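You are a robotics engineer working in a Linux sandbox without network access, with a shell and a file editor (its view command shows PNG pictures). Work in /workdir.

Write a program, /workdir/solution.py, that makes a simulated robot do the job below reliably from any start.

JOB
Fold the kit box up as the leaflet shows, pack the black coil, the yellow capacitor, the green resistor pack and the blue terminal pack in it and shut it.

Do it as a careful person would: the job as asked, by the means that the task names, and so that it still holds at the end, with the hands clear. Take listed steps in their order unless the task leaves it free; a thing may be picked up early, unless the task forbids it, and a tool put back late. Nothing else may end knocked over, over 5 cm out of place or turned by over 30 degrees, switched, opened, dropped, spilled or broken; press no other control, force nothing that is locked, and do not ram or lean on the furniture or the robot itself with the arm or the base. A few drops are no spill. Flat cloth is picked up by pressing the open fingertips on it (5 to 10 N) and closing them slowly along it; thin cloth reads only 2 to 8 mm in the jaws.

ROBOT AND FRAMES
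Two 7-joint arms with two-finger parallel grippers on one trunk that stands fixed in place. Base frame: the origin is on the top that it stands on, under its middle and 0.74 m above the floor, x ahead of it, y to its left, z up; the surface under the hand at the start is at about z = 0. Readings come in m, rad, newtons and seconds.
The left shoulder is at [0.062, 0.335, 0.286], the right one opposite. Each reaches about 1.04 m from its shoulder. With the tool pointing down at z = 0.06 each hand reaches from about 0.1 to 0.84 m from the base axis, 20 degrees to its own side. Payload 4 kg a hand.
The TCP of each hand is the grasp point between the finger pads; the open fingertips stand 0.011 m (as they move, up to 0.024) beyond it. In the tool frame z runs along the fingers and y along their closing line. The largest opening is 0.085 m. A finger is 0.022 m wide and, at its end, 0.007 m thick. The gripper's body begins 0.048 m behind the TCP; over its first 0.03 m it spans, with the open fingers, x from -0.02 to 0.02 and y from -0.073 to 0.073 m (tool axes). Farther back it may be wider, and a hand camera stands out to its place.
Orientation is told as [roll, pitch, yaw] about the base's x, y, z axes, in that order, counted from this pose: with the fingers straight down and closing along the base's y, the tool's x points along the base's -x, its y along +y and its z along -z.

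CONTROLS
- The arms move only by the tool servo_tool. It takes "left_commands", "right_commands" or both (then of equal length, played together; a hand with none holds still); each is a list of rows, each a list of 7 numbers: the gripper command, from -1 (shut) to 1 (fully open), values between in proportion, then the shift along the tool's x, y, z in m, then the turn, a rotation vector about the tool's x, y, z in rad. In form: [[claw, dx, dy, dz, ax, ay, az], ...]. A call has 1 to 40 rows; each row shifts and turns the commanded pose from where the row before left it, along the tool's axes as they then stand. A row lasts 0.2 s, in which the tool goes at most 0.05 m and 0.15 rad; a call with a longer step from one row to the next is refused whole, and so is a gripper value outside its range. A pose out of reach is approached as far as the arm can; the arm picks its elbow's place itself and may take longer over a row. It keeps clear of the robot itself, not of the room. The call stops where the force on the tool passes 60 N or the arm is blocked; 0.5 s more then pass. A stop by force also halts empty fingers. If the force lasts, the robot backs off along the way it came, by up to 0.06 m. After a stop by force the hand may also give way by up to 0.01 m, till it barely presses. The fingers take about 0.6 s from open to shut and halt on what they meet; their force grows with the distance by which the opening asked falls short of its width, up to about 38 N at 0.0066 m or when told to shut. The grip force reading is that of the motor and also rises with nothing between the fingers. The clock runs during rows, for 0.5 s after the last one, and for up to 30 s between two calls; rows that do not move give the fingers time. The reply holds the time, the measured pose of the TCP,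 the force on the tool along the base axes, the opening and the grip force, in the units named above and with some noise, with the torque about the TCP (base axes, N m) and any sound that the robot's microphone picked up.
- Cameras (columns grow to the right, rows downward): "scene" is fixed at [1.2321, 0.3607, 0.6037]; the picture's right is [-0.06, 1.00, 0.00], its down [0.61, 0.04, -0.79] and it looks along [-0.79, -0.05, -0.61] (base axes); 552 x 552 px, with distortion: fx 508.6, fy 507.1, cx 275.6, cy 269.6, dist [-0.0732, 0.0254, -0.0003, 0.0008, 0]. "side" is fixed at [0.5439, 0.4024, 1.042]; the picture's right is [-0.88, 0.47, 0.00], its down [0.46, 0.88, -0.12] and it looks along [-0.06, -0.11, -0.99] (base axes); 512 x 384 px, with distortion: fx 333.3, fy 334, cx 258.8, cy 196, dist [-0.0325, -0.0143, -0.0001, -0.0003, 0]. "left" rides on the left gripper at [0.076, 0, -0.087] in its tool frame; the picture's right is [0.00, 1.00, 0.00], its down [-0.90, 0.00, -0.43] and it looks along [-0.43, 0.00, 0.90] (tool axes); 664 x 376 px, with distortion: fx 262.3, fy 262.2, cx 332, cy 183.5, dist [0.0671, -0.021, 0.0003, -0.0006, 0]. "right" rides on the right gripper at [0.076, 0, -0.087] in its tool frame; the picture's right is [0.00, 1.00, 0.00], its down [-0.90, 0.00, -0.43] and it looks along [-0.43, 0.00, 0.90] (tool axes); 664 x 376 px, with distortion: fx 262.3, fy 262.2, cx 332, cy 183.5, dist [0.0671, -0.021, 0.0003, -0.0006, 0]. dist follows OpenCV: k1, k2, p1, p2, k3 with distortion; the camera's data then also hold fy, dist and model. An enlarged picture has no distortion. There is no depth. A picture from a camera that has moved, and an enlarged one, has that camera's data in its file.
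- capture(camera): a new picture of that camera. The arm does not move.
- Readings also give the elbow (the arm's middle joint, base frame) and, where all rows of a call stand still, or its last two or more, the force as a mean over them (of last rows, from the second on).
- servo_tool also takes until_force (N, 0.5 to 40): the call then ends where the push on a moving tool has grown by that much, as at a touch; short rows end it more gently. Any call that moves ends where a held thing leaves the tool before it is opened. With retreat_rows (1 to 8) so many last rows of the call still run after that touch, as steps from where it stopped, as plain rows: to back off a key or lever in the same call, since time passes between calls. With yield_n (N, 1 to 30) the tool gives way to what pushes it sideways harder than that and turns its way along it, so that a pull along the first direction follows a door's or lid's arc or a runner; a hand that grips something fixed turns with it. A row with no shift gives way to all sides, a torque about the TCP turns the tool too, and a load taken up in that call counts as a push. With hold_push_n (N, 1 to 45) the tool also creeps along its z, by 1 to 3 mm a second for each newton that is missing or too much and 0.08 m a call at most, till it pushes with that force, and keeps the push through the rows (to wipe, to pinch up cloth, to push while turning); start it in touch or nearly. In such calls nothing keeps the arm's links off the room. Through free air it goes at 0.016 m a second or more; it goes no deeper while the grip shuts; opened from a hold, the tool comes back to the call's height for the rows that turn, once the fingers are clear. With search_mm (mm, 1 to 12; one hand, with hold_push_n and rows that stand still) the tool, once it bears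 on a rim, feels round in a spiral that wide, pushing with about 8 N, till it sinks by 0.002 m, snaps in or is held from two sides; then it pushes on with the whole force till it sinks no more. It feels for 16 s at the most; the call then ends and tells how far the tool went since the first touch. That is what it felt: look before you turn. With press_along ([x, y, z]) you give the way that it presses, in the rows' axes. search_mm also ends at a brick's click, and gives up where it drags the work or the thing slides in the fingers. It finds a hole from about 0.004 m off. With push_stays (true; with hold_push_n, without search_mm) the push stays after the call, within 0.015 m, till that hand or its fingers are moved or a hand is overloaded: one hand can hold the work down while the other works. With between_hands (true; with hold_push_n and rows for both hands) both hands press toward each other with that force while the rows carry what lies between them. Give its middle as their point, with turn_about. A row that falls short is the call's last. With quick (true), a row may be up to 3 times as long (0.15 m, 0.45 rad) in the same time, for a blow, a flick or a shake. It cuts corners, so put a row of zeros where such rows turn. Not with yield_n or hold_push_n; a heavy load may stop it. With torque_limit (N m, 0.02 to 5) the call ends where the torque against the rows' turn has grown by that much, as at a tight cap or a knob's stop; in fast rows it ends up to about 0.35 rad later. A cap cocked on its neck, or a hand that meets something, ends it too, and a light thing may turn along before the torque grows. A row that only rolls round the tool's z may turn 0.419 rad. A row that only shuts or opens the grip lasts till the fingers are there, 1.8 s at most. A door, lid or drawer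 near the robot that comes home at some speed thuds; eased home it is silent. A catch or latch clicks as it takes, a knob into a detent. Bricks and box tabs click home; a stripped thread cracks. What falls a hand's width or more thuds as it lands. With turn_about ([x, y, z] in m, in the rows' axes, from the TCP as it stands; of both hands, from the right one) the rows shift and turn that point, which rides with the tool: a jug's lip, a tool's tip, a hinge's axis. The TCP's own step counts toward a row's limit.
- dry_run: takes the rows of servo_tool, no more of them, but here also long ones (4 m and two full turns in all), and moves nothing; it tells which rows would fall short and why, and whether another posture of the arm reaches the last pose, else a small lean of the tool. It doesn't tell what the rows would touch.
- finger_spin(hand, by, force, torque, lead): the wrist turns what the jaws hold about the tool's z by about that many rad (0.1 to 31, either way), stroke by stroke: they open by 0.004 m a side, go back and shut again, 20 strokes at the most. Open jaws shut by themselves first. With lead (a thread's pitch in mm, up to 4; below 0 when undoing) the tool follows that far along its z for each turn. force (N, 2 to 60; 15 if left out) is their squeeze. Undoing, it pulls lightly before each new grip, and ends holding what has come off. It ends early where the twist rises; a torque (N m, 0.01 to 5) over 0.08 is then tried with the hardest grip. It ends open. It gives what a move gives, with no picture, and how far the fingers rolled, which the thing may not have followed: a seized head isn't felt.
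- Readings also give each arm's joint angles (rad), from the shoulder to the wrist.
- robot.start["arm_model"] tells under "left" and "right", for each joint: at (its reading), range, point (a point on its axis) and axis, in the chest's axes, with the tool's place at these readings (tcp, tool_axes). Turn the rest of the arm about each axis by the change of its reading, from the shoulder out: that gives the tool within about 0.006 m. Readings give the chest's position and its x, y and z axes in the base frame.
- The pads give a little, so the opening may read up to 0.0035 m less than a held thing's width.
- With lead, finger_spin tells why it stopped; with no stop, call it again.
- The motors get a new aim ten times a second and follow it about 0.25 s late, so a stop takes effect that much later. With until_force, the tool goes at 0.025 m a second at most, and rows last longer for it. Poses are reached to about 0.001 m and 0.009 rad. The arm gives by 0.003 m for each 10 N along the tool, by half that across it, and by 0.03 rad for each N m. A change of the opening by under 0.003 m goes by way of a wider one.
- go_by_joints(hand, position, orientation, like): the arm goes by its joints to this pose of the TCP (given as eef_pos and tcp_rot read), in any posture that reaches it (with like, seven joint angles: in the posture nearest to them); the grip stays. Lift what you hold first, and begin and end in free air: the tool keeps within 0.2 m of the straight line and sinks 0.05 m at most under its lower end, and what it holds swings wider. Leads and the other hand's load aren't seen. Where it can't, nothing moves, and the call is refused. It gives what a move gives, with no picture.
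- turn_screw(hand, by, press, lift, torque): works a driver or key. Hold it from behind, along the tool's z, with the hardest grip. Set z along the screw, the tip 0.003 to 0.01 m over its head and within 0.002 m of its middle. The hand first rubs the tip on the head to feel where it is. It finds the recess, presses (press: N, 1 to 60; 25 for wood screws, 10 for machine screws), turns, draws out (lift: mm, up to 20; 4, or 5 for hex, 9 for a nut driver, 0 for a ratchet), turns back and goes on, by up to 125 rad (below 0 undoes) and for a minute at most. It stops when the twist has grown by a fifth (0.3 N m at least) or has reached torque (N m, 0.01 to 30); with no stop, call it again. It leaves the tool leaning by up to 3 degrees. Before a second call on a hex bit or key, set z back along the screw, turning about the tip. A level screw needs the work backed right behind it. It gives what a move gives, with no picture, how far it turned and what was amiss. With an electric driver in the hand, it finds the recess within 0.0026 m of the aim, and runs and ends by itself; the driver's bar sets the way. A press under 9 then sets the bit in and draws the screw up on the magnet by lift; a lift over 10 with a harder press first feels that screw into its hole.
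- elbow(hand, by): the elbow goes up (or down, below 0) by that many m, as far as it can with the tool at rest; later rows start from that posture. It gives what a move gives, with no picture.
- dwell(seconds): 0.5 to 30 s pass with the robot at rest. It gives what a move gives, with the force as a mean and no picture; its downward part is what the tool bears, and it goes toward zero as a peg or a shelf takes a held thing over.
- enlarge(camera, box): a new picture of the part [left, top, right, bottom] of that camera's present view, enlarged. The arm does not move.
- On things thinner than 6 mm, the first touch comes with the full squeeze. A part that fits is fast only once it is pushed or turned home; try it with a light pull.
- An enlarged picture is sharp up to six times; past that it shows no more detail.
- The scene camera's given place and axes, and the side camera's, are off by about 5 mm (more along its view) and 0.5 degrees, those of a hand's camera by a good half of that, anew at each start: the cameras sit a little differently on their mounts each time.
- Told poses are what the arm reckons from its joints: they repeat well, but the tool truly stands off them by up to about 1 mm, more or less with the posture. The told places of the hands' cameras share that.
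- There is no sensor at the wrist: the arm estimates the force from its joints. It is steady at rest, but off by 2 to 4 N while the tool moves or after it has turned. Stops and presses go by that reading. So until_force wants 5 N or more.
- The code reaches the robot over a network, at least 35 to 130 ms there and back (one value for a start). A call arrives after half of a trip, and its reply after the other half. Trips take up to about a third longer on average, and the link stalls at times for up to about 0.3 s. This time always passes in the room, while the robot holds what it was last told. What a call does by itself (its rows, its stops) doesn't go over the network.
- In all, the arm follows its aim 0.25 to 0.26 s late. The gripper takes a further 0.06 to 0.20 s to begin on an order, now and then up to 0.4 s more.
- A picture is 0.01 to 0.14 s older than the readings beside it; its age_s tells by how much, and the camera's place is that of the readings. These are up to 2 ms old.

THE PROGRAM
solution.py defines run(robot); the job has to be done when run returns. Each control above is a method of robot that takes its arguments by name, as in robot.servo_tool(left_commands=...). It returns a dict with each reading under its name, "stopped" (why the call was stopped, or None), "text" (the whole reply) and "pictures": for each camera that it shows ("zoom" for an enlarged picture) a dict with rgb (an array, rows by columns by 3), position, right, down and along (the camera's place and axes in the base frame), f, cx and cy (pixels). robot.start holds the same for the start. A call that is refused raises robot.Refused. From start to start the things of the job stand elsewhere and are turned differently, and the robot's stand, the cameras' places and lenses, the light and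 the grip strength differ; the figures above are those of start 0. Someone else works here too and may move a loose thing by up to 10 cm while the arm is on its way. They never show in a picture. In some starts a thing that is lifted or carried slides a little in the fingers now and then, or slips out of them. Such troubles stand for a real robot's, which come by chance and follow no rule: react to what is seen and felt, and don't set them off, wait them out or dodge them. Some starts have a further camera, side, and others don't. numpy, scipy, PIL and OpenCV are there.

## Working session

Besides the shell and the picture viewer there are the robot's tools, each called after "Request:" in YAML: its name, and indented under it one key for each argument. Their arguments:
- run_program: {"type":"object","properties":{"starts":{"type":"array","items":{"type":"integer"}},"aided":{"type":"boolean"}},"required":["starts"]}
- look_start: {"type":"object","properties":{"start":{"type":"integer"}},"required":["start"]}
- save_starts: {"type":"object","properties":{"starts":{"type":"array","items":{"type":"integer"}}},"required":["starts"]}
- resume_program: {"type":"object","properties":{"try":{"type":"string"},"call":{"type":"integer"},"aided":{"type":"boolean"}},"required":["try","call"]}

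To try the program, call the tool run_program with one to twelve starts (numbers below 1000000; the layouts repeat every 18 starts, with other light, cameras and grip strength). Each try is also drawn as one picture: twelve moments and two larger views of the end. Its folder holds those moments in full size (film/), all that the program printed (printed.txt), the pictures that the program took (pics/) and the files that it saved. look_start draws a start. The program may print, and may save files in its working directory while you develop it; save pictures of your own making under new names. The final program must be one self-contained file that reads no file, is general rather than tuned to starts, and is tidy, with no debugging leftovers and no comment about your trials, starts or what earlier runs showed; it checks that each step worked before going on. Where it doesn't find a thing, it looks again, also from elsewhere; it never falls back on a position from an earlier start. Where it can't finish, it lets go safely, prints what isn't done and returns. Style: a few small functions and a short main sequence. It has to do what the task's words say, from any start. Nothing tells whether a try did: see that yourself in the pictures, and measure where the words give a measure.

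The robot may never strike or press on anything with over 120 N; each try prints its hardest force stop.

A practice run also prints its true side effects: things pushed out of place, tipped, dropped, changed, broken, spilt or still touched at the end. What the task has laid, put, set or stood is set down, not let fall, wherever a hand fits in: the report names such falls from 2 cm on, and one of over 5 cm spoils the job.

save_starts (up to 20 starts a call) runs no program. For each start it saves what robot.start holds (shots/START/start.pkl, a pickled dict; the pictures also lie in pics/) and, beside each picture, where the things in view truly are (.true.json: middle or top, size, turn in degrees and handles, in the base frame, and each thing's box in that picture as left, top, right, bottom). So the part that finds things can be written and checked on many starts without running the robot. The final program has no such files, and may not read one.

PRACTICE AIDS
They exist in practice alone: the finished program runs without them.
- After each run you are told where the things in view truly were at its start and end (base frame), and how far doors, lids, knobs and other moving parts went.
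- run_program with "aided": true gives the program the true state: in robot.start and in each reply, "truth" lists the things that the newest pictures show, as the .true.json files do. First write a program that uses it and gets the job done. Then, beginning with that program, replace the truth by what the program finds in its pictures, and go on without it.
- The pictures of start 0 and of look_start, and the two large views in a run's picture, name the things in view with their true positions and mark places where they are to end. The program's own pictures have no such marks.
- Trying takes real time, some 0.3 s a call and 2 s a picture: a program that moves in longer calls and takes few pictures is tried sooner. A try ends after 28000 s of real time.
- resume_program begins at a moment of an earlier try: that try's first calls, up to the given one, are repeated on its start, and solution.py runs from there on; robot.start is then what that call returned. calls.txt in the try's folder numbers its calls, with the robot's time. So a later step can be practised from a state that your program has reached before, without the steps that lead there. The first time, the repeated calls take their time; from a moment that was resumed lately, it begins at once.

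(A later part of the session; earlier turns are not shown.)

```bash
cd /workdir; cp -r src keep/src065; wc -l src/*.py; cat src/c_rig.py src/d_table.py
```

```text
  175 src/a_geometry.py
  165 src/b_vision.py
  257 src/c_rig.py
  305 src/d_table.py
  289 src/e_fold.py
   63 src/z_main.py
 1254 total
# ---------------------------------------------------------------- the robot

class Rig:
    """Both arms and the cameras, and what is known of the things on the table.

    A waypoint is (TCP position, tool axes, opening). The state holds (x, y, yaw) of the box and of
    each part, how each part lies, the angle of each crease and how each camera sits on its mount."""

    def __init__(self, robot):
        self.robot, self.reply, self.casts, self.clicks, self.fallen = robot, robot.start, {}, 0, set()
        self.aim = {hand: self.pose(hand) for hand in OTHER}
        self.shoulder = {hand: np.add(self.reply['chest position'], self.reply['arm_model'][hand]['point'][1])
                         for hand in OTHER}
        self.in_reach = (GROUND[..., 0] > -0.1) & np.any([length(GROUND - s) < 0.97 for s in self.shoulder.values()], 0)
        self.state = {**dict.fromkeys([*PANELS, 'pitch'], 0.0), **dict.fromkeys(['box', *PARTS], GROUND.mean((0, 1))),
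                      **dict.fromkeys(['scene', *OTHER], np.zeros(6)), **{(name, 'tumble'): TUMBLES[0] for name in PARTS}}

    @property
    def box(self):
        return lying(self.state['box'])

    def opening(self, hand):
        return self.reply[hand + '_opening']

    def pose(self, hand):
        turn = Rotation.from_euler('xyz', self.reply[hand + '_tcp_rot']).as_matrix() @ FINGERS_DOWN
        return vec(*self.reply[hand + '_eef_pos']), turn, self.opening(hand)

    def posture(self, hand, waypoint):
        """How far the wrist is from the shoulder, and how far the camera is turned from facing away from it."""
        arm = wrist(waypoint) - self.shoulder[hand]
        return length(arm), wrap(bearing(waypoint[1][:, 0]) - bearing(arm))

    def unwind(self, hand, waypoint):
        """Go by the joints to a waypoint with the fingers down, in the plain elbow-up posture."""
        first, last = -SIDE[hand] * vec(bearing(waypoint[0] - self.shoulder[hand]), self.posture(hand, waypoint)[1])
        like = np.radians([first, 28, 0, 80, 0, 72, last])
        angles = Rotation.from_matrix(waypoint[1] @ FINGERS_DOWN).as_euler('xyz')
        try:
            self.reply = self.robot.go_by_joints(hand=hand, position=waypoint[0].tolist(), orientation=angles.tolist(),
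                                                 like=like.tolist())
            self.aim[hand] = self.pose(hand) if self.reply['stopped'] else waypoint
        except self.robot.Refused:
            self.move(**{hand: [waypoint]})

    def roll(self, hand, waypoint):
        """The turn about the upright to a waypoint, the long way round if the last joint has no room for the short."""
        joint = -SIDE[hand] * np.degrees(self.reply[hand + '_joint angles'][6])
        now, then = (self.posture(hand, w)[1] for w in (self.aim[hand], waypoint))
        short = wrap(bearing(waypoint[1][:, 0]) - bearing(self.aim[hand][1][:, 0]))
        end = joint + wrap(now - joint) + short + wrap(then - now - short)
        return short - 360 * np.sign(end) * (abs(end) > 195 and abs(short) > 15)

    def path(self, hand, waypoints, step):
        """Waypoints one row apart."""
        path = [self.aim[hand]]
        (p, turn, _), first = path[0], waypoints[0]
        roll = self.roll(hand, first)
        if abs(roll) > 110 and max(turn[2, 2], first[1][2, 2]) < -0.6:
            waypoints = [((p + first[0]) / 2, upright(bearing(turn[:, 0]) + roll / 2), first[2]), *waypoints]
        for goal, goal_turn, opening in waypoints:
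            p, turn, _ = path[-1]
            spin = Rotation.from_matrix(turn.T @ goal_turn).as_rotvec()
            rows = int(max(length(goal - p) / step, length(spin) / 0.14)) + 1
            path += [(p + (goal - p) * t, turn @ cv2.Rodrigues(spin * t)[0], opening) for t in np.linspace(0, 1, rows + 1)[1:]]
        return path[1:]

    def row(self, hand, waypoint):
        (p, turn, _), self.aim[hand] = self.aim[hand], waypoint
        spin = Rotation.from_matrix(turn.T @ waypoint[1]).as_rotvec()
        return vec(min(1, waypoint[2] / 0.0425 - 1), *(waypoint[0] - p) @ turn, *spin).tolist()

    def reaches(self, hand, waypoints):
        """Whether a dry run gets a hand through the waypoints."""
        aim = self.aim[hand]
        rows = [self.row(hand, waypoint) for waypoint in self.path(hand, waypoints, 0.04)[::-2][::-1]]
        self.aim[hand] = aim
        return hand + ' hand would fall short' not in self.robot.dry_run(**{hand + '_commands': rows})

    def move(self, step=0.04, touch=None, **ways):
        """Take the hands through their waypoints; a hand without any keeps its aim.
        Returns True if the move ended early at a touch of the given force."""
        paths = {hand: self.path(hand, ways.get(hand) or [self.aim[hand]], step) for hand in OTHER}
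        count = max(map(len, paths.values()))
        paths = {hand: path + path[-1:] * (count - len(path)) for hand, path in paths.items()}
        rows = {hand + '_commands': [self.row(hand, waypoint) for waypoint in path[:40]] for hand, path in paths.items()}
        self.reply = self.robot.servo_tool(**rows, **({'until_force': touch} if touch else {}))
        self.clicks += str(self.reply.get('heard')).count('click')
        stop, done = self.reply['stopped'], 40
        for hand in OTHER:
            aim = self.aim[hand]
            short = hand + ' hand out of reach' in self.reply['text']
            if stop or short:
                self.aim[hand] = (*self.pose(hand)[:2], aim[2])
            if short and not stop and length(aim[0] - self.aim[hand][0]) > 0.012:
                raise Blocked(f'the {hand} hand cannot reach')
        if stop:
            if 'held thing' not in stop:
                if touch:
                    return True
                raise Blocked(stop)
            done = int(re.search(r'row (\d+)|$', stop).group(1) or min(count, 40)) - 1
        return done < count and self.move(step, touch, **{hand: path[done:] for hand, path in paths.items()})

    def go(self, hand, waypoints, touch=None):
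        return self.move(touch=touch, **{hand: waypoints})

    def settle(self):
        """Rows are relative, so the aims drift. Set them by the readings; both hands must be in free air."""
        for hand, (_, turn, opening) in self.aim.items():
            p, read, _ = self.pose(hand)
            self.aim[hand] = p, Rotation.from_matrix([turn, turn, read]).mean().as_matrix(), opening

    def picture(self, camera, points=None):
        """A new picture; from the scene camera, enlarged to the given points if they are in its view."""
        whole = self.robot.start['pictures']['scene']
        pixels = np.zeros((1, 2)) if points is None else project(whole, points, {}).reshape(-1, 2)
        half = np.ptp(pixels, axis=0).max() / 2 + 25
        middle = (pixels.min(0) + pixels.max(0)) / 2
        crop = np.clip([middle - half, middle + half], 0, whole['rgb'].shape[1::-1]).round()
        if min(crop[1] - crop[0]) > 40:
            pic = self.robot.enlarge(camera=camera, box=crop.ravel().tolist())['pictures']['zoom']
        else:
            pic = self.robot.capture(camera=camera)['pictures'][camera]
        joints = [(s * (1, 1, 0), s, self.reply[hand + '_elbow'], wrist(self.aim[hand]), wrist(self.aim[hand], 0.06))
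                  for hand, s in self.shoulder.items()]
        pic = develop(pic, camera, self.casts)
        pic['hidden'] = hidden(pic, np.concatenate([np.linspace(a, b, 10) for arm in joints for a, b in zip(arm, arm[1:])]))
        return pic

    def views(self, thing, hands=OTHER):
        return [self.picture('scene', np.concatenate(shape(thing, self.state), 1)), *map(self.picture, hands)]


# ---------------------------------------------------------------- finding things

def parked(hand, work=np.zeros(3)):
    """Up and out of the way of the other hand's work."""
    s = SIDE[hand]
    return Frame().tips(vec(0.46, s * max(0.28, s * work[1] + 0.24), 0.35), upright(s * 60), 0.085)


def rise(rig, height=0.15):
    """Open the fingers and lift both hands straight up."""
    now = {hand: (p, turn, max(0.06, rig.opening(hand) + 0.015)) for hand, (p, turn, _) in rig.aim.items()}
    rig.move(**{hand: [w] * 4 + [(np.maximum(w[0], (-1, -1, height)), *w[1:])] for hand, w in now.items()})


def let_go(rig):
    """Lower whatever part is held till it rests on something, then take both hands away."""
    for hand in OTHER:
        for _ in range(3 * int(rig.aim[hand][2] == 0 and rig.opening(hand) > 0.025)):
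            p, turn, _ = rig.aim[hand]
            with contextlib.suppress(Blocked):
                rig.go(hand, [(vec(p[0], p[1], 0.02), turn, 0)], touch=12)
                break
    rise(rig)


def attempt(rig, action, *arguments):
    """Carry out an action, letting go if it is blocked, and bring the hands back above the box."""
    try:
        action(rig, *arguments)
        hover(rig)
    except Blocked as reason:
        print(f'{action.__name__} was broken off: {reason}')
        let_go(rig)
        find(rig, 'box', look_round(rig, rig.box.origin))
        hover(rig)


def inside(rig, name):
    return rig.state['front'] > 60 and abs(rig.box.local(rig.state[name])[:2]).max() < 0.08


def hover(rig):
    """Both hands above the base with their cameras on the outside, where all cameras see the box.
    A hand that has reached far across comes back first, and an arm that has wound itself up is unwound."""
    x, y, yaw = rig.state['box']

    def above(hand, z=0.2):
        return lying((max(x, 0.34), y, np.clip(yaw, -10, 10))).tips(vec(0, SIDE[hand] * 0.12, z), upright(SIDE[hand] * 90), 0.085)

    for s, hand in HAND.items():
        if s * (rig.aim[hand][0][1] - y) < -0.12:
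            rig.go(hand, [above(hand)])
    rig.move(**{hand: [above(hand)] for hand in OTHER})
    for hand in OTHER:
        if abs(rig.reply[hand + '_joint angles'][2]) > 1.1:
            rig.go(hand, [above(hand, 0.32)])
            rig.unwind(hand, above(hand, 0.32))
            rig.go(hand, [above(hand)])
    rig.settle()


def find(rig, thing, pics, slack=None):
    """Update the pose of the box or of a part, searching for it if it is not where it was. True if seen.
    A part that has fallen may lie on any of its sides."""
    span = 48 if rig.state['left_side'] else 180
    turn, yaws, rate = (3, np.arange(-span, span, 4), np.mean) if thing == 'box' else (20, np.arange(0, 180, 15), max)
    enough = 0.55 if thing == 'black coil' else 0.33
    slack = {thing: vec(0.01, 0.01, turn), **(slack or {})}
    state, shares = fit(pics, thing, rig.state, slack)
    fallen = thing in rig.fallen
    if fallen or rate(shares) < 0.55:
        for tumble in TUMBLES if fallen else [rig.state.get((thing, 'tumble'))]:
            moved = {**rig.state, (thing, 'tumble'): tumble}
            for _ in range(2):
                moved[thing] = search(pics, thing, moved, wrap(rig.state[thing][2] + yaws), rig.in_reach)
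            found = fit(pics, thing, moved, slack)
            if sum(found[1]) > sum(shares) + 0.05:
                state, shares = found
    if rate(shares) > enough:
        rig.state = state
    return rate(shares) > enough


def locate(rig, hands=OTHER, **expected):
    """Look at the box. Returns the creases that stand well short of their expected angles."""
    rig.state.update(expected)
    slack = {name: 4 for name in [*PANELS, 'pitch'] if abs(rig.state[name]) > 3}
    pics = rig.views('box', hands)
    if not find(rig, 'box', pics, slack) and not find(rig, 'box', [rig.picture('scene')], slack):
        raise Blocked('the box is not in sight')
    for name in expected:
        rig.state[name] = gauge(pics, rig.state, name)
    return [name for name, deg in expected.items() if rig.state[name] < deg - (8 if name == 'lid' else 22)]


def look_round(rig, middle):
    """Pictures of the table round a point, from two sides with each hand and from the scene camera."""
    frame, pics = lying((np.clip(middle[0], 0.36, 0.45), np.clip(middle[1], -0.15, 0.15), 0)), []
    rise(rig)
    leftward = 2 * frame.origin[1] > rig.aim['left'][0][1] + rig.aim['right'][0][1]
    for s, hand in sorted(HAND.items(), reverse=bool(leftward)):
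        rig.unwind(hand, frame.tips(vec(0.13, s * 0.14, 0.32), upright(-s * 25), 0.085))
    pics += map(rig.picture, OTHER)
    rig.move(**{hand: [frame.tips(vec(0, s * 0.16, 0.3), upright(s * 100 + 10), 0.085)] for s, hand in HAND.items()})
    return pics + [*map(rig.picture, OTHER), rig.picture('scene')]


def survey(rig):
    """Find the flat blank, calibrate the cameras on it, find the parts and map the table."""
    find(rig, 'box', [rig.picture('scene')])
    rise(rig, 0.36)
    pics, mount = [], np.repeat((0.003, 0.005), 3)
    for aside in (0, -0.2, 0.2):
        pics += look_round(rig, rig.box.point(-0.08 * X) + aside * Y)
        slack = {'left': mount, 'right': mount, 'scene': 2 * mount}
        missing = [] if find(rig, 'box', pics, slack) and find(rig, 'box', pics + rig.views('box', ()), slack) else ['box']
        missing += [name for name in PARTS if not find(rig, name, pics)]
        if not missing:
            parts = np.mean([rig.state[name] for name in PARTS], 0)
            return Table(rig, pics + (look_round(rig, parts) if abs(parts[1] - rig.box.origin[1]) > 0.25 else []))
    raise Unfinished('not found: ' + ', '.join(missing))


# ---------------------------------------------------------------- room on the table

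FLAT = np.concatenate([np.linspace(-0.3 * X, 0.06 * X, 10), *[points[0, ::5] for *_, points in PANELS.values()]])
NOTCHES = vec(*[((0.156, s * 0.096, 0), (-0.155, -s * 0.121, 0)) for s in HAND])
SLID = np.r_[FLAT, (NOTCHES + 0.02 * np.sign(NOTCHES)).reshape(-1, 3)]
FINGER_ROOM = vec((0, 0.17, 0), (0, -0.17, 0), (0.23, -0.02, 0), (0.23, 0.045, 0))
CAMERA_ROOM = vec(*[(u, s * v, 0) for s in HAND for u, v in ((-0.17, 0.16), (-0.06, 0.19), (0, 0.19), (0.06, 0.19), (0.17, 0.16))])
PRESSED = vec((0, 0.06, 0), (0, -0.06, 0), (0.06, 0.04, 0), (0.1, -0.05, 0))


def placed(poses, points):
    """Points of the box frame in the base frame, for many poses (x, y, yaw) at once."""
    c, s = cs(poses[..., 2, None, None])
    return poses[..., None, :] * (1, 1, 0) + c * points + s * np.cross(Z, points)


def lack(value, wanted):
    return np.maximum(wanted - value, 0)


def clearance(state, name, points):
    """How far points are from a part, along the table."""
    beyond = abs(lying(state[name]).local(points)) - size(state, name) / 2
    return length(np.maximum(beyond[..., :2], 0))


class Table:
    """Maps of how far each spot is from the table's edge and from what else stands on it."""

    def __init__(self, rig, pics):
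        self.rig = rig
        views = [sample(colour(pic, 'table') * (1 - pic['hidden']), project(pic, GROUND, rig.state), 0) for pic in pics]
        bare = ndimage.binary_opening(np.max(views, 0) > 0.5)
< truncated lines 299-300 >
...=4))[0]
        clear = labels == np.median(labels[ours])
        top = cv2.fillConvexPoly(np.uint8(clear & bare), cv2.convexHull(cv2.findNonZero(np.uint8(clear & bare))), 1) > 0
        odd = ndimage.binary_opening(top & ~clear, iterations=2)
        taken = ndimage.binary_propagation(odd & ndimage.binary_erosion(top, iterations=12), mask=odd)
        top &= taken | ~odd  # odd patches that only skirt the edge are floor
        for post in (Z, *rig.shoulder.values()):
            taken |= length((GROUND - post)[..., :2]) < 0.048
        self.maps = {name: (ndimage.distance_transform_edt(mask) - ndimage.distance_transform_edt(~mask)) * CELL
                     for name, mask in (('edge', top), ('things', ~taken))}
        self.goal = self.work_place()

    def room(self, name, points):
        cells = np.clip(np.rint((points - CORNER) / CELL).astype(int), 0, CELLS - 1)
        return self.maps[name][cells[..., 0], cells[..., 1]].min(-1)

    def work_place(self):
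        """The pose of the blank at which both hands reach all round it and have room."""
        poses = np.mgrid[0.26:0.56:0.01, -0.1:0.3:0.01, -40:13:2].reshape(3, -1).T
        left, right = (length((placed(poses, vec(*spots)) - self.rig.shoulder[hand])[..., :2]) for hand, spots in
                       (('left', [(-0.12, 0.125, 0)]), ('right', [(0.09, -0.05, 0), (0, -0.16, 0)])))
        low = np.r_[SLID, FINGER_ROOM]
        misfit = lack(self.room('things', placed(poses, low)), 0.015) + lack(self.room('edge', placed(poses, PRESSED)), 0.015)
        faults = (10 * misfit + lack(self.room('things', placed(poses, CAMERA_ROOM)), 0.02) + lack(poses[:, 2], -4) / 600
                  + lack(0.69, right.max(1)) + lack(np.c_[left, right].min(1), 0.275))
        in_way = sum(clearance(self.rig.state, name, placed(poses, low)).min(1) < 0.02 for name in PARTS)
        return poses[np.argmin(60 * faults + length((poses - (0.45, 0.16, -4)) / (0.2, 0.2, 30)) + 0.15 * in_way)]

    def route(self):
        """Poses along which the blank can slide to the goal, found by bending the straight way at random."""
        start, goal, random, found = self.rig.state['box'], self.goal, np.random.default_rng(0), []
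        blend = np.array([np.interp(np.linspace(0, 3, 25), range(4), knot) for knot in np.eye(4)]).T
        turn = wrap(goal[2] - start[2])
        for turn in [turn] + [turn - 360 * np.sign(turn)] * int(abs(turn) > 120):
            best = np.linspace(start, (*goal[:2], start[2] + turn), 4)
            for spread in 0.06 * 0.75 ** np.arange(9):
                knots = np.repeat(best[None], 80, 0)
                knots[1:, 1:3] += random.normal(size=(79, 2, 3)) * spread * (1, 1, 200)
                poses = blend @ knots
                swept = placed(poses, SLID)
                faults = lack(self.room('things', swept), 0.02) + lack(self.room('edge', placed(poses, PRESSED)), 0.01)
                cost = ((1 + 100 * faults[:, 1:]) * length(np.diff(swept, axis=1)).mean(2)).sum(1)
                best = knots[cost.argmin()]
            found.append((cost.min(), blend @ best))
        return min(found, key=lambda way: way[0])[1]

    def free_spot(self, name, keep_off, hand, reach):
        """The nearest spot for a part that is clear of the given points and of all else, and handy for an arm."""
        spots, state = GROUND[::3, ::3].reshape(-1, 3), self.rig.state
        ways = np.linspace(spots, state[name] * (1, 1, 0), 10, axis=1)
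        arm, across = length((spots - self.rig.shoulder[hand])[:, :2]), -SIDE[hand] * spots[:, 1]
        faults = (lack(self.room('edge', ways[:, :1]), 0.06) + lack(self.room('things', ways[:, :1]), 0.11)
                  + lack(self.room('things', ways), 0.1) + lack(KDTree(keep_off).query(spots)[0], 0.075)
                  + sum(lack(clearance(state, other, spots), 0.07) for other in PARTS if other != name)
                  + lack(arm, 0.28) + lack(reach, arm) + lack(spots[:, 0], 0.15) + lack(0.06, across) / 15)
        return spots[np.argmin(30 * faults + length(spots - ways[:, -1]))]


def slide(rig, table, poses):
    """Slide the flat blank as far along the poses as the arms can with ease and without crossing. It is caged
    between shut fingers that stand in front of one front ear and behind the back ear across from it."""
    def at(hand, notch, camera, pose, out, z):
        p = lying(pose).point(notch + out * np.sign(notch) * (0.5, 1, 0))
        arm = (p - rig.shoulder[hand])[:2]
        lean = 25 * (0.5 - length(arm))
        return Frame().tips(p + (z + abs(lean) / 6000) * Z, upright(pose[2] + camera, bearing(arm), lean))

    def ways(cage, poses, out=0.0, heights=(-0.002,)):
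        return {hand: [at(hand, *finger, pose, out, z) for pose in poses for z in heights] for hand, *finger in cage}

    def gains(cage):
        faults = [strain(rig, table, 'left', left) + strain(rig, table, 'right', right) + lack(left[0][1], right[0][1] - 0.05)
                  for left, right in zip(*ways(cage, poses).values())]
        return np.arange(len(poses)) - 1000 * np.maximum.accumulate(faults)

    cage = max(([*zip(OTHER, notches[::k], (a, -b))] for notches in NOTCHES for k in HAND for a in (90, -90) for b in (90, -90)),
               key=lambda cage: gains(cage).max())
    poses = poses[:gains(cage).argmax() + 1]
    rig.move(**ways(cage, poses[:1], 0.012, (0.08, 0.03)))
    if rig.move(touch=20, **ways(cage, poses[:1], 0.012)):
        raise Blocked('something is in the way of the fingers')
    rig.move(**ways(cage, [poses[0], *ndimage.zoom(poses, (3, 1), order=1, mode='nearest')]))
    rig.move(**ways(cage, poses[-1:], 0.006, (-0.001, 0.002, 0.05)))
    rig.state['box'] = vec(*poses[-1, :2], wrap(poses[-1, 2]))


def drag(rig, poses):
    """Draw the box along the poses by its left side wall."""
    def at(pose, z, opening):
        return lying(pose).tips(vec(0, 0.088, z), upright(0), opening)

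    first, last = poses[0], poses[-1]
    rig.move(left=[at(first, z, 0.045) for z in (0.09, 0.09, 0.03)] + [at(first, 0.03, 0)] * 5, right=[parked('right')])
    rig.go('left', [at(pose, 0.03, 0) for pose in poses[::3]] + [at(last, z, 0.045) for z in (0.03, 0.03, 0.03, 0.03, 0.09)])
    rig.state['box'] = last


def make_room(rig, table):
    """Bring the box to where it can be folded, first putting aside the parts that are in its way."""
    flat = rig.state['left_side'] < 30
    needed = np.r_[SLID, FINGER_ROOM]
    needed = needed[needed[:, 0] < 0.09] if rig.state['front'] > 60 else needed
    near = 0.022 if flat else 0.08
    for _ in range(14):
        pics, outside = [rig.picture('scene')], [name for name in PARTS if not inside(rig, name)]
        for name in outside:
            find(rig, name, pics)
        there = length(placed(table.goal, needed) - placed(rig.state['box'], needed)).max() < near
        way = rig.state['box'][None] if there else table.route()
        swept = placed(way, needed).reshape(-1, 3)
        blocking = [name for name in outside if clearance(rig.state, name, swept).min() < (0.012 if there else 0.02)]
        if blocking:
            attempt(rig, put_aside, table, blocking[0], swept)
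        elif there:
            return
        elif flat:
            attempt(rig, slide, table, way)
            near *= 1.2
        else:
            attempt(rig, drag, way)
        locate(rig)
    raise Unfinished('there is no room to work on the box')


# ---------------------------------------------------------------- handling the parts

def holding(spot, camera, lean, width, z, opening=0.0):
    """The waypoint at which the pads hold a part that is z above the spot."""
    p = spot * (1, 1, 0) + 0.007 * cs(lean)[1] * heading(camera) + (z + 0.006 + abs(lean) / 9000) * Z
    return (*Frame().tips(p, upright(camera, camera + 180, lean), width)[:2], opening)


def nearing(spot, camera, lean, width, spare, heights):
    """Waypoints on the way to a grip, along the fingers."""
    slant = np.tan(np.radians(lean)) * heading(camera)
    return [holding(spot - min(z, 0.06) * slant, camera, lean, width, z, min(0.085, width + spare)) for z in heights]


def scrape(points, waypoint):
    """How deep the fingers or the camera at a waypoint reach into a cloud of points."""
    x, y, z = Frame(*waypoint[:2]).local(points).T
    behind = tip(waypoint[2]) - z
    fingers = np.min([0.015 + 0.16 * behind - abs(x), waypoint[2] / 2 + 0.011 + 0.3 * behind - abs(y), 0.005 + behind], 0)
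    camera = np.min([0.035 - abs(x - 0.08), 0.07 - abs(y), -0.065 - z], 0)
    return max(0, fingers.max(), camera.max())


def strain(rig, table, hand, waypoint):
    """How far a waypoint is outside what the arm does with ease, clear of the trunk and of other things."""
    arm, roll = rig.posture(hand, waypoint)
    trunk = length(np.linspace(rig.shoulder[hand], wrist(waypoint), 30)[:, :2]).min()
    body = Frame(*waypoint[:2]).point([(0, 0.07, -0.06), (0, -0.07, -0.06), (0.09, 0, -0.09), (0, 0, -0.15), (0, 0, -0.3)])
    return (lack(0.71, arm) + lack(arm, 0.26) + lack(160, abs(roll)) / 500 + lack(trunk, 0.11)
            + lack(wrist(waypoint)[0], 0.08) + lack(table.room('things', body), 0.01) / 6)


def spare(rig, name):
    """How much wider than a part the fingers open for it: less where it may lie close to a wall."""
    return 0.013 if name in rig.fallen or inside(rig, name) else 0.022


def best_grip(rig, table, name, hands=OTHER, least_lean=-30):
    """The hand, camera heading, lean and width for taking a part, keeping the hand off the box and the other parts.
    A part that stands on edge is taken by its ends."""
    state, (long, wide, _) = rig.state, size(rig.state, name)
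    usual = 'left' if state[name][1] > -0.1 else 'right'
    others = np.concatenate([piece.reshape(-1, 3) for thing in ('box', *PARTS) if thing != name for piece in shape(thing, state)])
    others = others[others[:, 2] > 0.008]

    def cost(grip):
        hand, _, lean, width = grip
        waypoint, = nearing(state[name], *grip[1:], spare(rig, name), [0])
        faults = 3 * strain(rig, table, hand, waypoint) + 2 * scrape(others, waypoint)
        return 3000 * faults + max(lean, -2 * lean) + 400 * width + abs(rig.posture(hand, waypoint)[1]) / 30 + 30 * (hand != usual)

    turns = (90, 270) if on_edge(state, name) else range(0, 360, 15 if long == wide else 90)
    grips = sorted(((hand, state[name][2] + turn, lean, long if turn % 180 else wide) for hand in hands for turn in turns
                    for lean in (-25, -15, 0, 15, 25, 35, 45) if lean >= least_lean), key=cost)
    return next((grip for grip in grips[:12] if rig.reaches(grip[0], nearing(state[name], *grip[1:], 0.015, (0.13, 0.06, 0)))),
                grips[0])


def off_centre(rig, name, hand, z):
    """How far a part that is held z above the table sits off the middle of the fingers; zero if it is not seen there."""
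    pic, state = rig.picture(hand), rig.state
    find(rig, name, [{**pic, 'position': pic['position'] - z * Z}])
    off, rig.state = (rig.state[name] - state[name]) * (1, 1, 0), state
    return off * (length(off) < 0.05)


def take(rig, table, name, *limits):
    """Grip a part, after a last look from right above it. Returns the grip, or None if that failed."""
    for _ in range(4):
        hand, *grip = best_grip(rig, table, name, *limits)
        was, lay = rig.state[name], size(rig.state, name)
        rig.move(**{hand: nearing(was, *grip, spare(rig, name), (0.13, 0.075)), OTHER[hand]: [parked(OTHER[hand], was)]})
        if not find(rig, name, rig.views(name, [hand])):
            if not find(rig, name, look_round(rig, was)):
                rig.fallen.add(name)
                return None
        elif length((rig.state[name] - was) / (1, 1, 1000)) < 0.015 and all(size(rig.state, name) == lay):
            break
    else:
        return None
    spot = rig.state[name]
    grip[0] += spot[2] - was[2]
    way = nearing(spot, *grip, spare(rig, name), (0.06, 0))
    rig.go(hand, way[:1])
    if rig.go(hand, way[1:], touch=15) and length(rig.aim[hand][0] - way[1][0]) > 0.007:
        return None
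    rig.go(hand, [(*rig.aim[hand][:2], 0)] * 5)
    held = abs(rig.opening(hand) - grip[2]) < 0.007 and length(off_centre(rig, name, hand, 0)) < 0.015
    return (hand, *grip) if held else None


def check_held(rig, name, hand):
    if rig.opening(hand) < 0.013:
        rig.fallen.add(name)
        raise Blocked(f'the {name} slipped out')


def carry(rig, name, grip, spot, camera, lean):
    """Carry a gripped part low over the table, and round the shoulder, till it hangs above a spot.
    Returns the grip as it then is."""
    hand, first, first_lean, width = grip
    start = rig.state[name] * (1, 1, 0)
    roll = rig.posture(hand, holding(spot, camera, lean, width, 0))[1] - rig.posture(hand, holding(start, *grip[1:], 0))[1]
    turn, waypoints = roll + wrap(camera - first - roll), []
    for share in np.linspace(0, 1, 2 + int(length(spot - start) / 0.04)):
        place, held = start + share * (spot - start), (first + share * turn, first_lean + share * (lean - first_lean), width)
        arm = (wrist(holding(place, *held, 0)) - rig.shoulder[hand]) * (1, 1, 0)
        place += (0 < share < 1) * arm / length(arm) * lack(length(arm), 0.26)
        z = np.interp(abs(rig.box.local(place)).max(), (0.16, 0.2), (OVER_TRAY if rig.state['front'] else LOW, LOW))
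        waypoints.append(holding(place, *held, z))
    rig.go(hand, waypoints)
    rig.state[name] = vec(*spot[:2], rig.state[name][2] + turn)
    check_held(rig, name, hand)
    return hand, camera, lean, width


def set_down(rig, name, grip, spot):
    """Lower a part till it rests on something near the height of the spot, and let go."""
    hand, low = grip[0], holding(spot, *grip[1:], spot[2])
    if rig.go(hand, [low], touch=12) and rig.aim[hand][0][2] > low[0][2] + 0.012:
        check_held(rig, name, hand)
        rig.go(hand, [low], touch=15)
    check_held(rig, name, hand)
    p, turn, _ = rig.aim[hand]
    rig.go(hand, [(p + z * Z, turn, rig.opening(hand) + 0.008) for z in (0, 0, 0, 0, 0.02, 0.13)])
    if not on_edge(rig.state, name):
        rig.fallen.discard(name)


def lay_down(rig, table, name, grip, spot):
    """Lay a gripped part on the table. One that stood on edge is tilted on the way, so that it comes to lie flat."""
    hand, first, lean, width = grip
    lean += on_edge(rig.state, name) * (45 if lean < 10 else -40)
    camera = min(bearing(spot - rig.shoulder[hand]) + np.arange(-150, 151, 15),
                 key=lambda c: strain(rig, table, hand, holding(spot, c, lean, width, 0)) + abs(wrap(c - first)) / 20000)
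    set_down(rig, name, carry(rig, name, grip, spot, camera, lean), spot)


def put_aside(rig, table, name, keep_off):
    hand = best_grip(rig, table, name)[0]
    spot = table.free_spot(name, keep_off, hand, 0.82)
    grip = take(rig, table, name, [hand], min(45, (length((spot - rig.shoulder[hand])[:2]) - 0.7) * 200))
    if grip:
        lay_down(rig, table, name, grip, spot)
    rise(rig)
```

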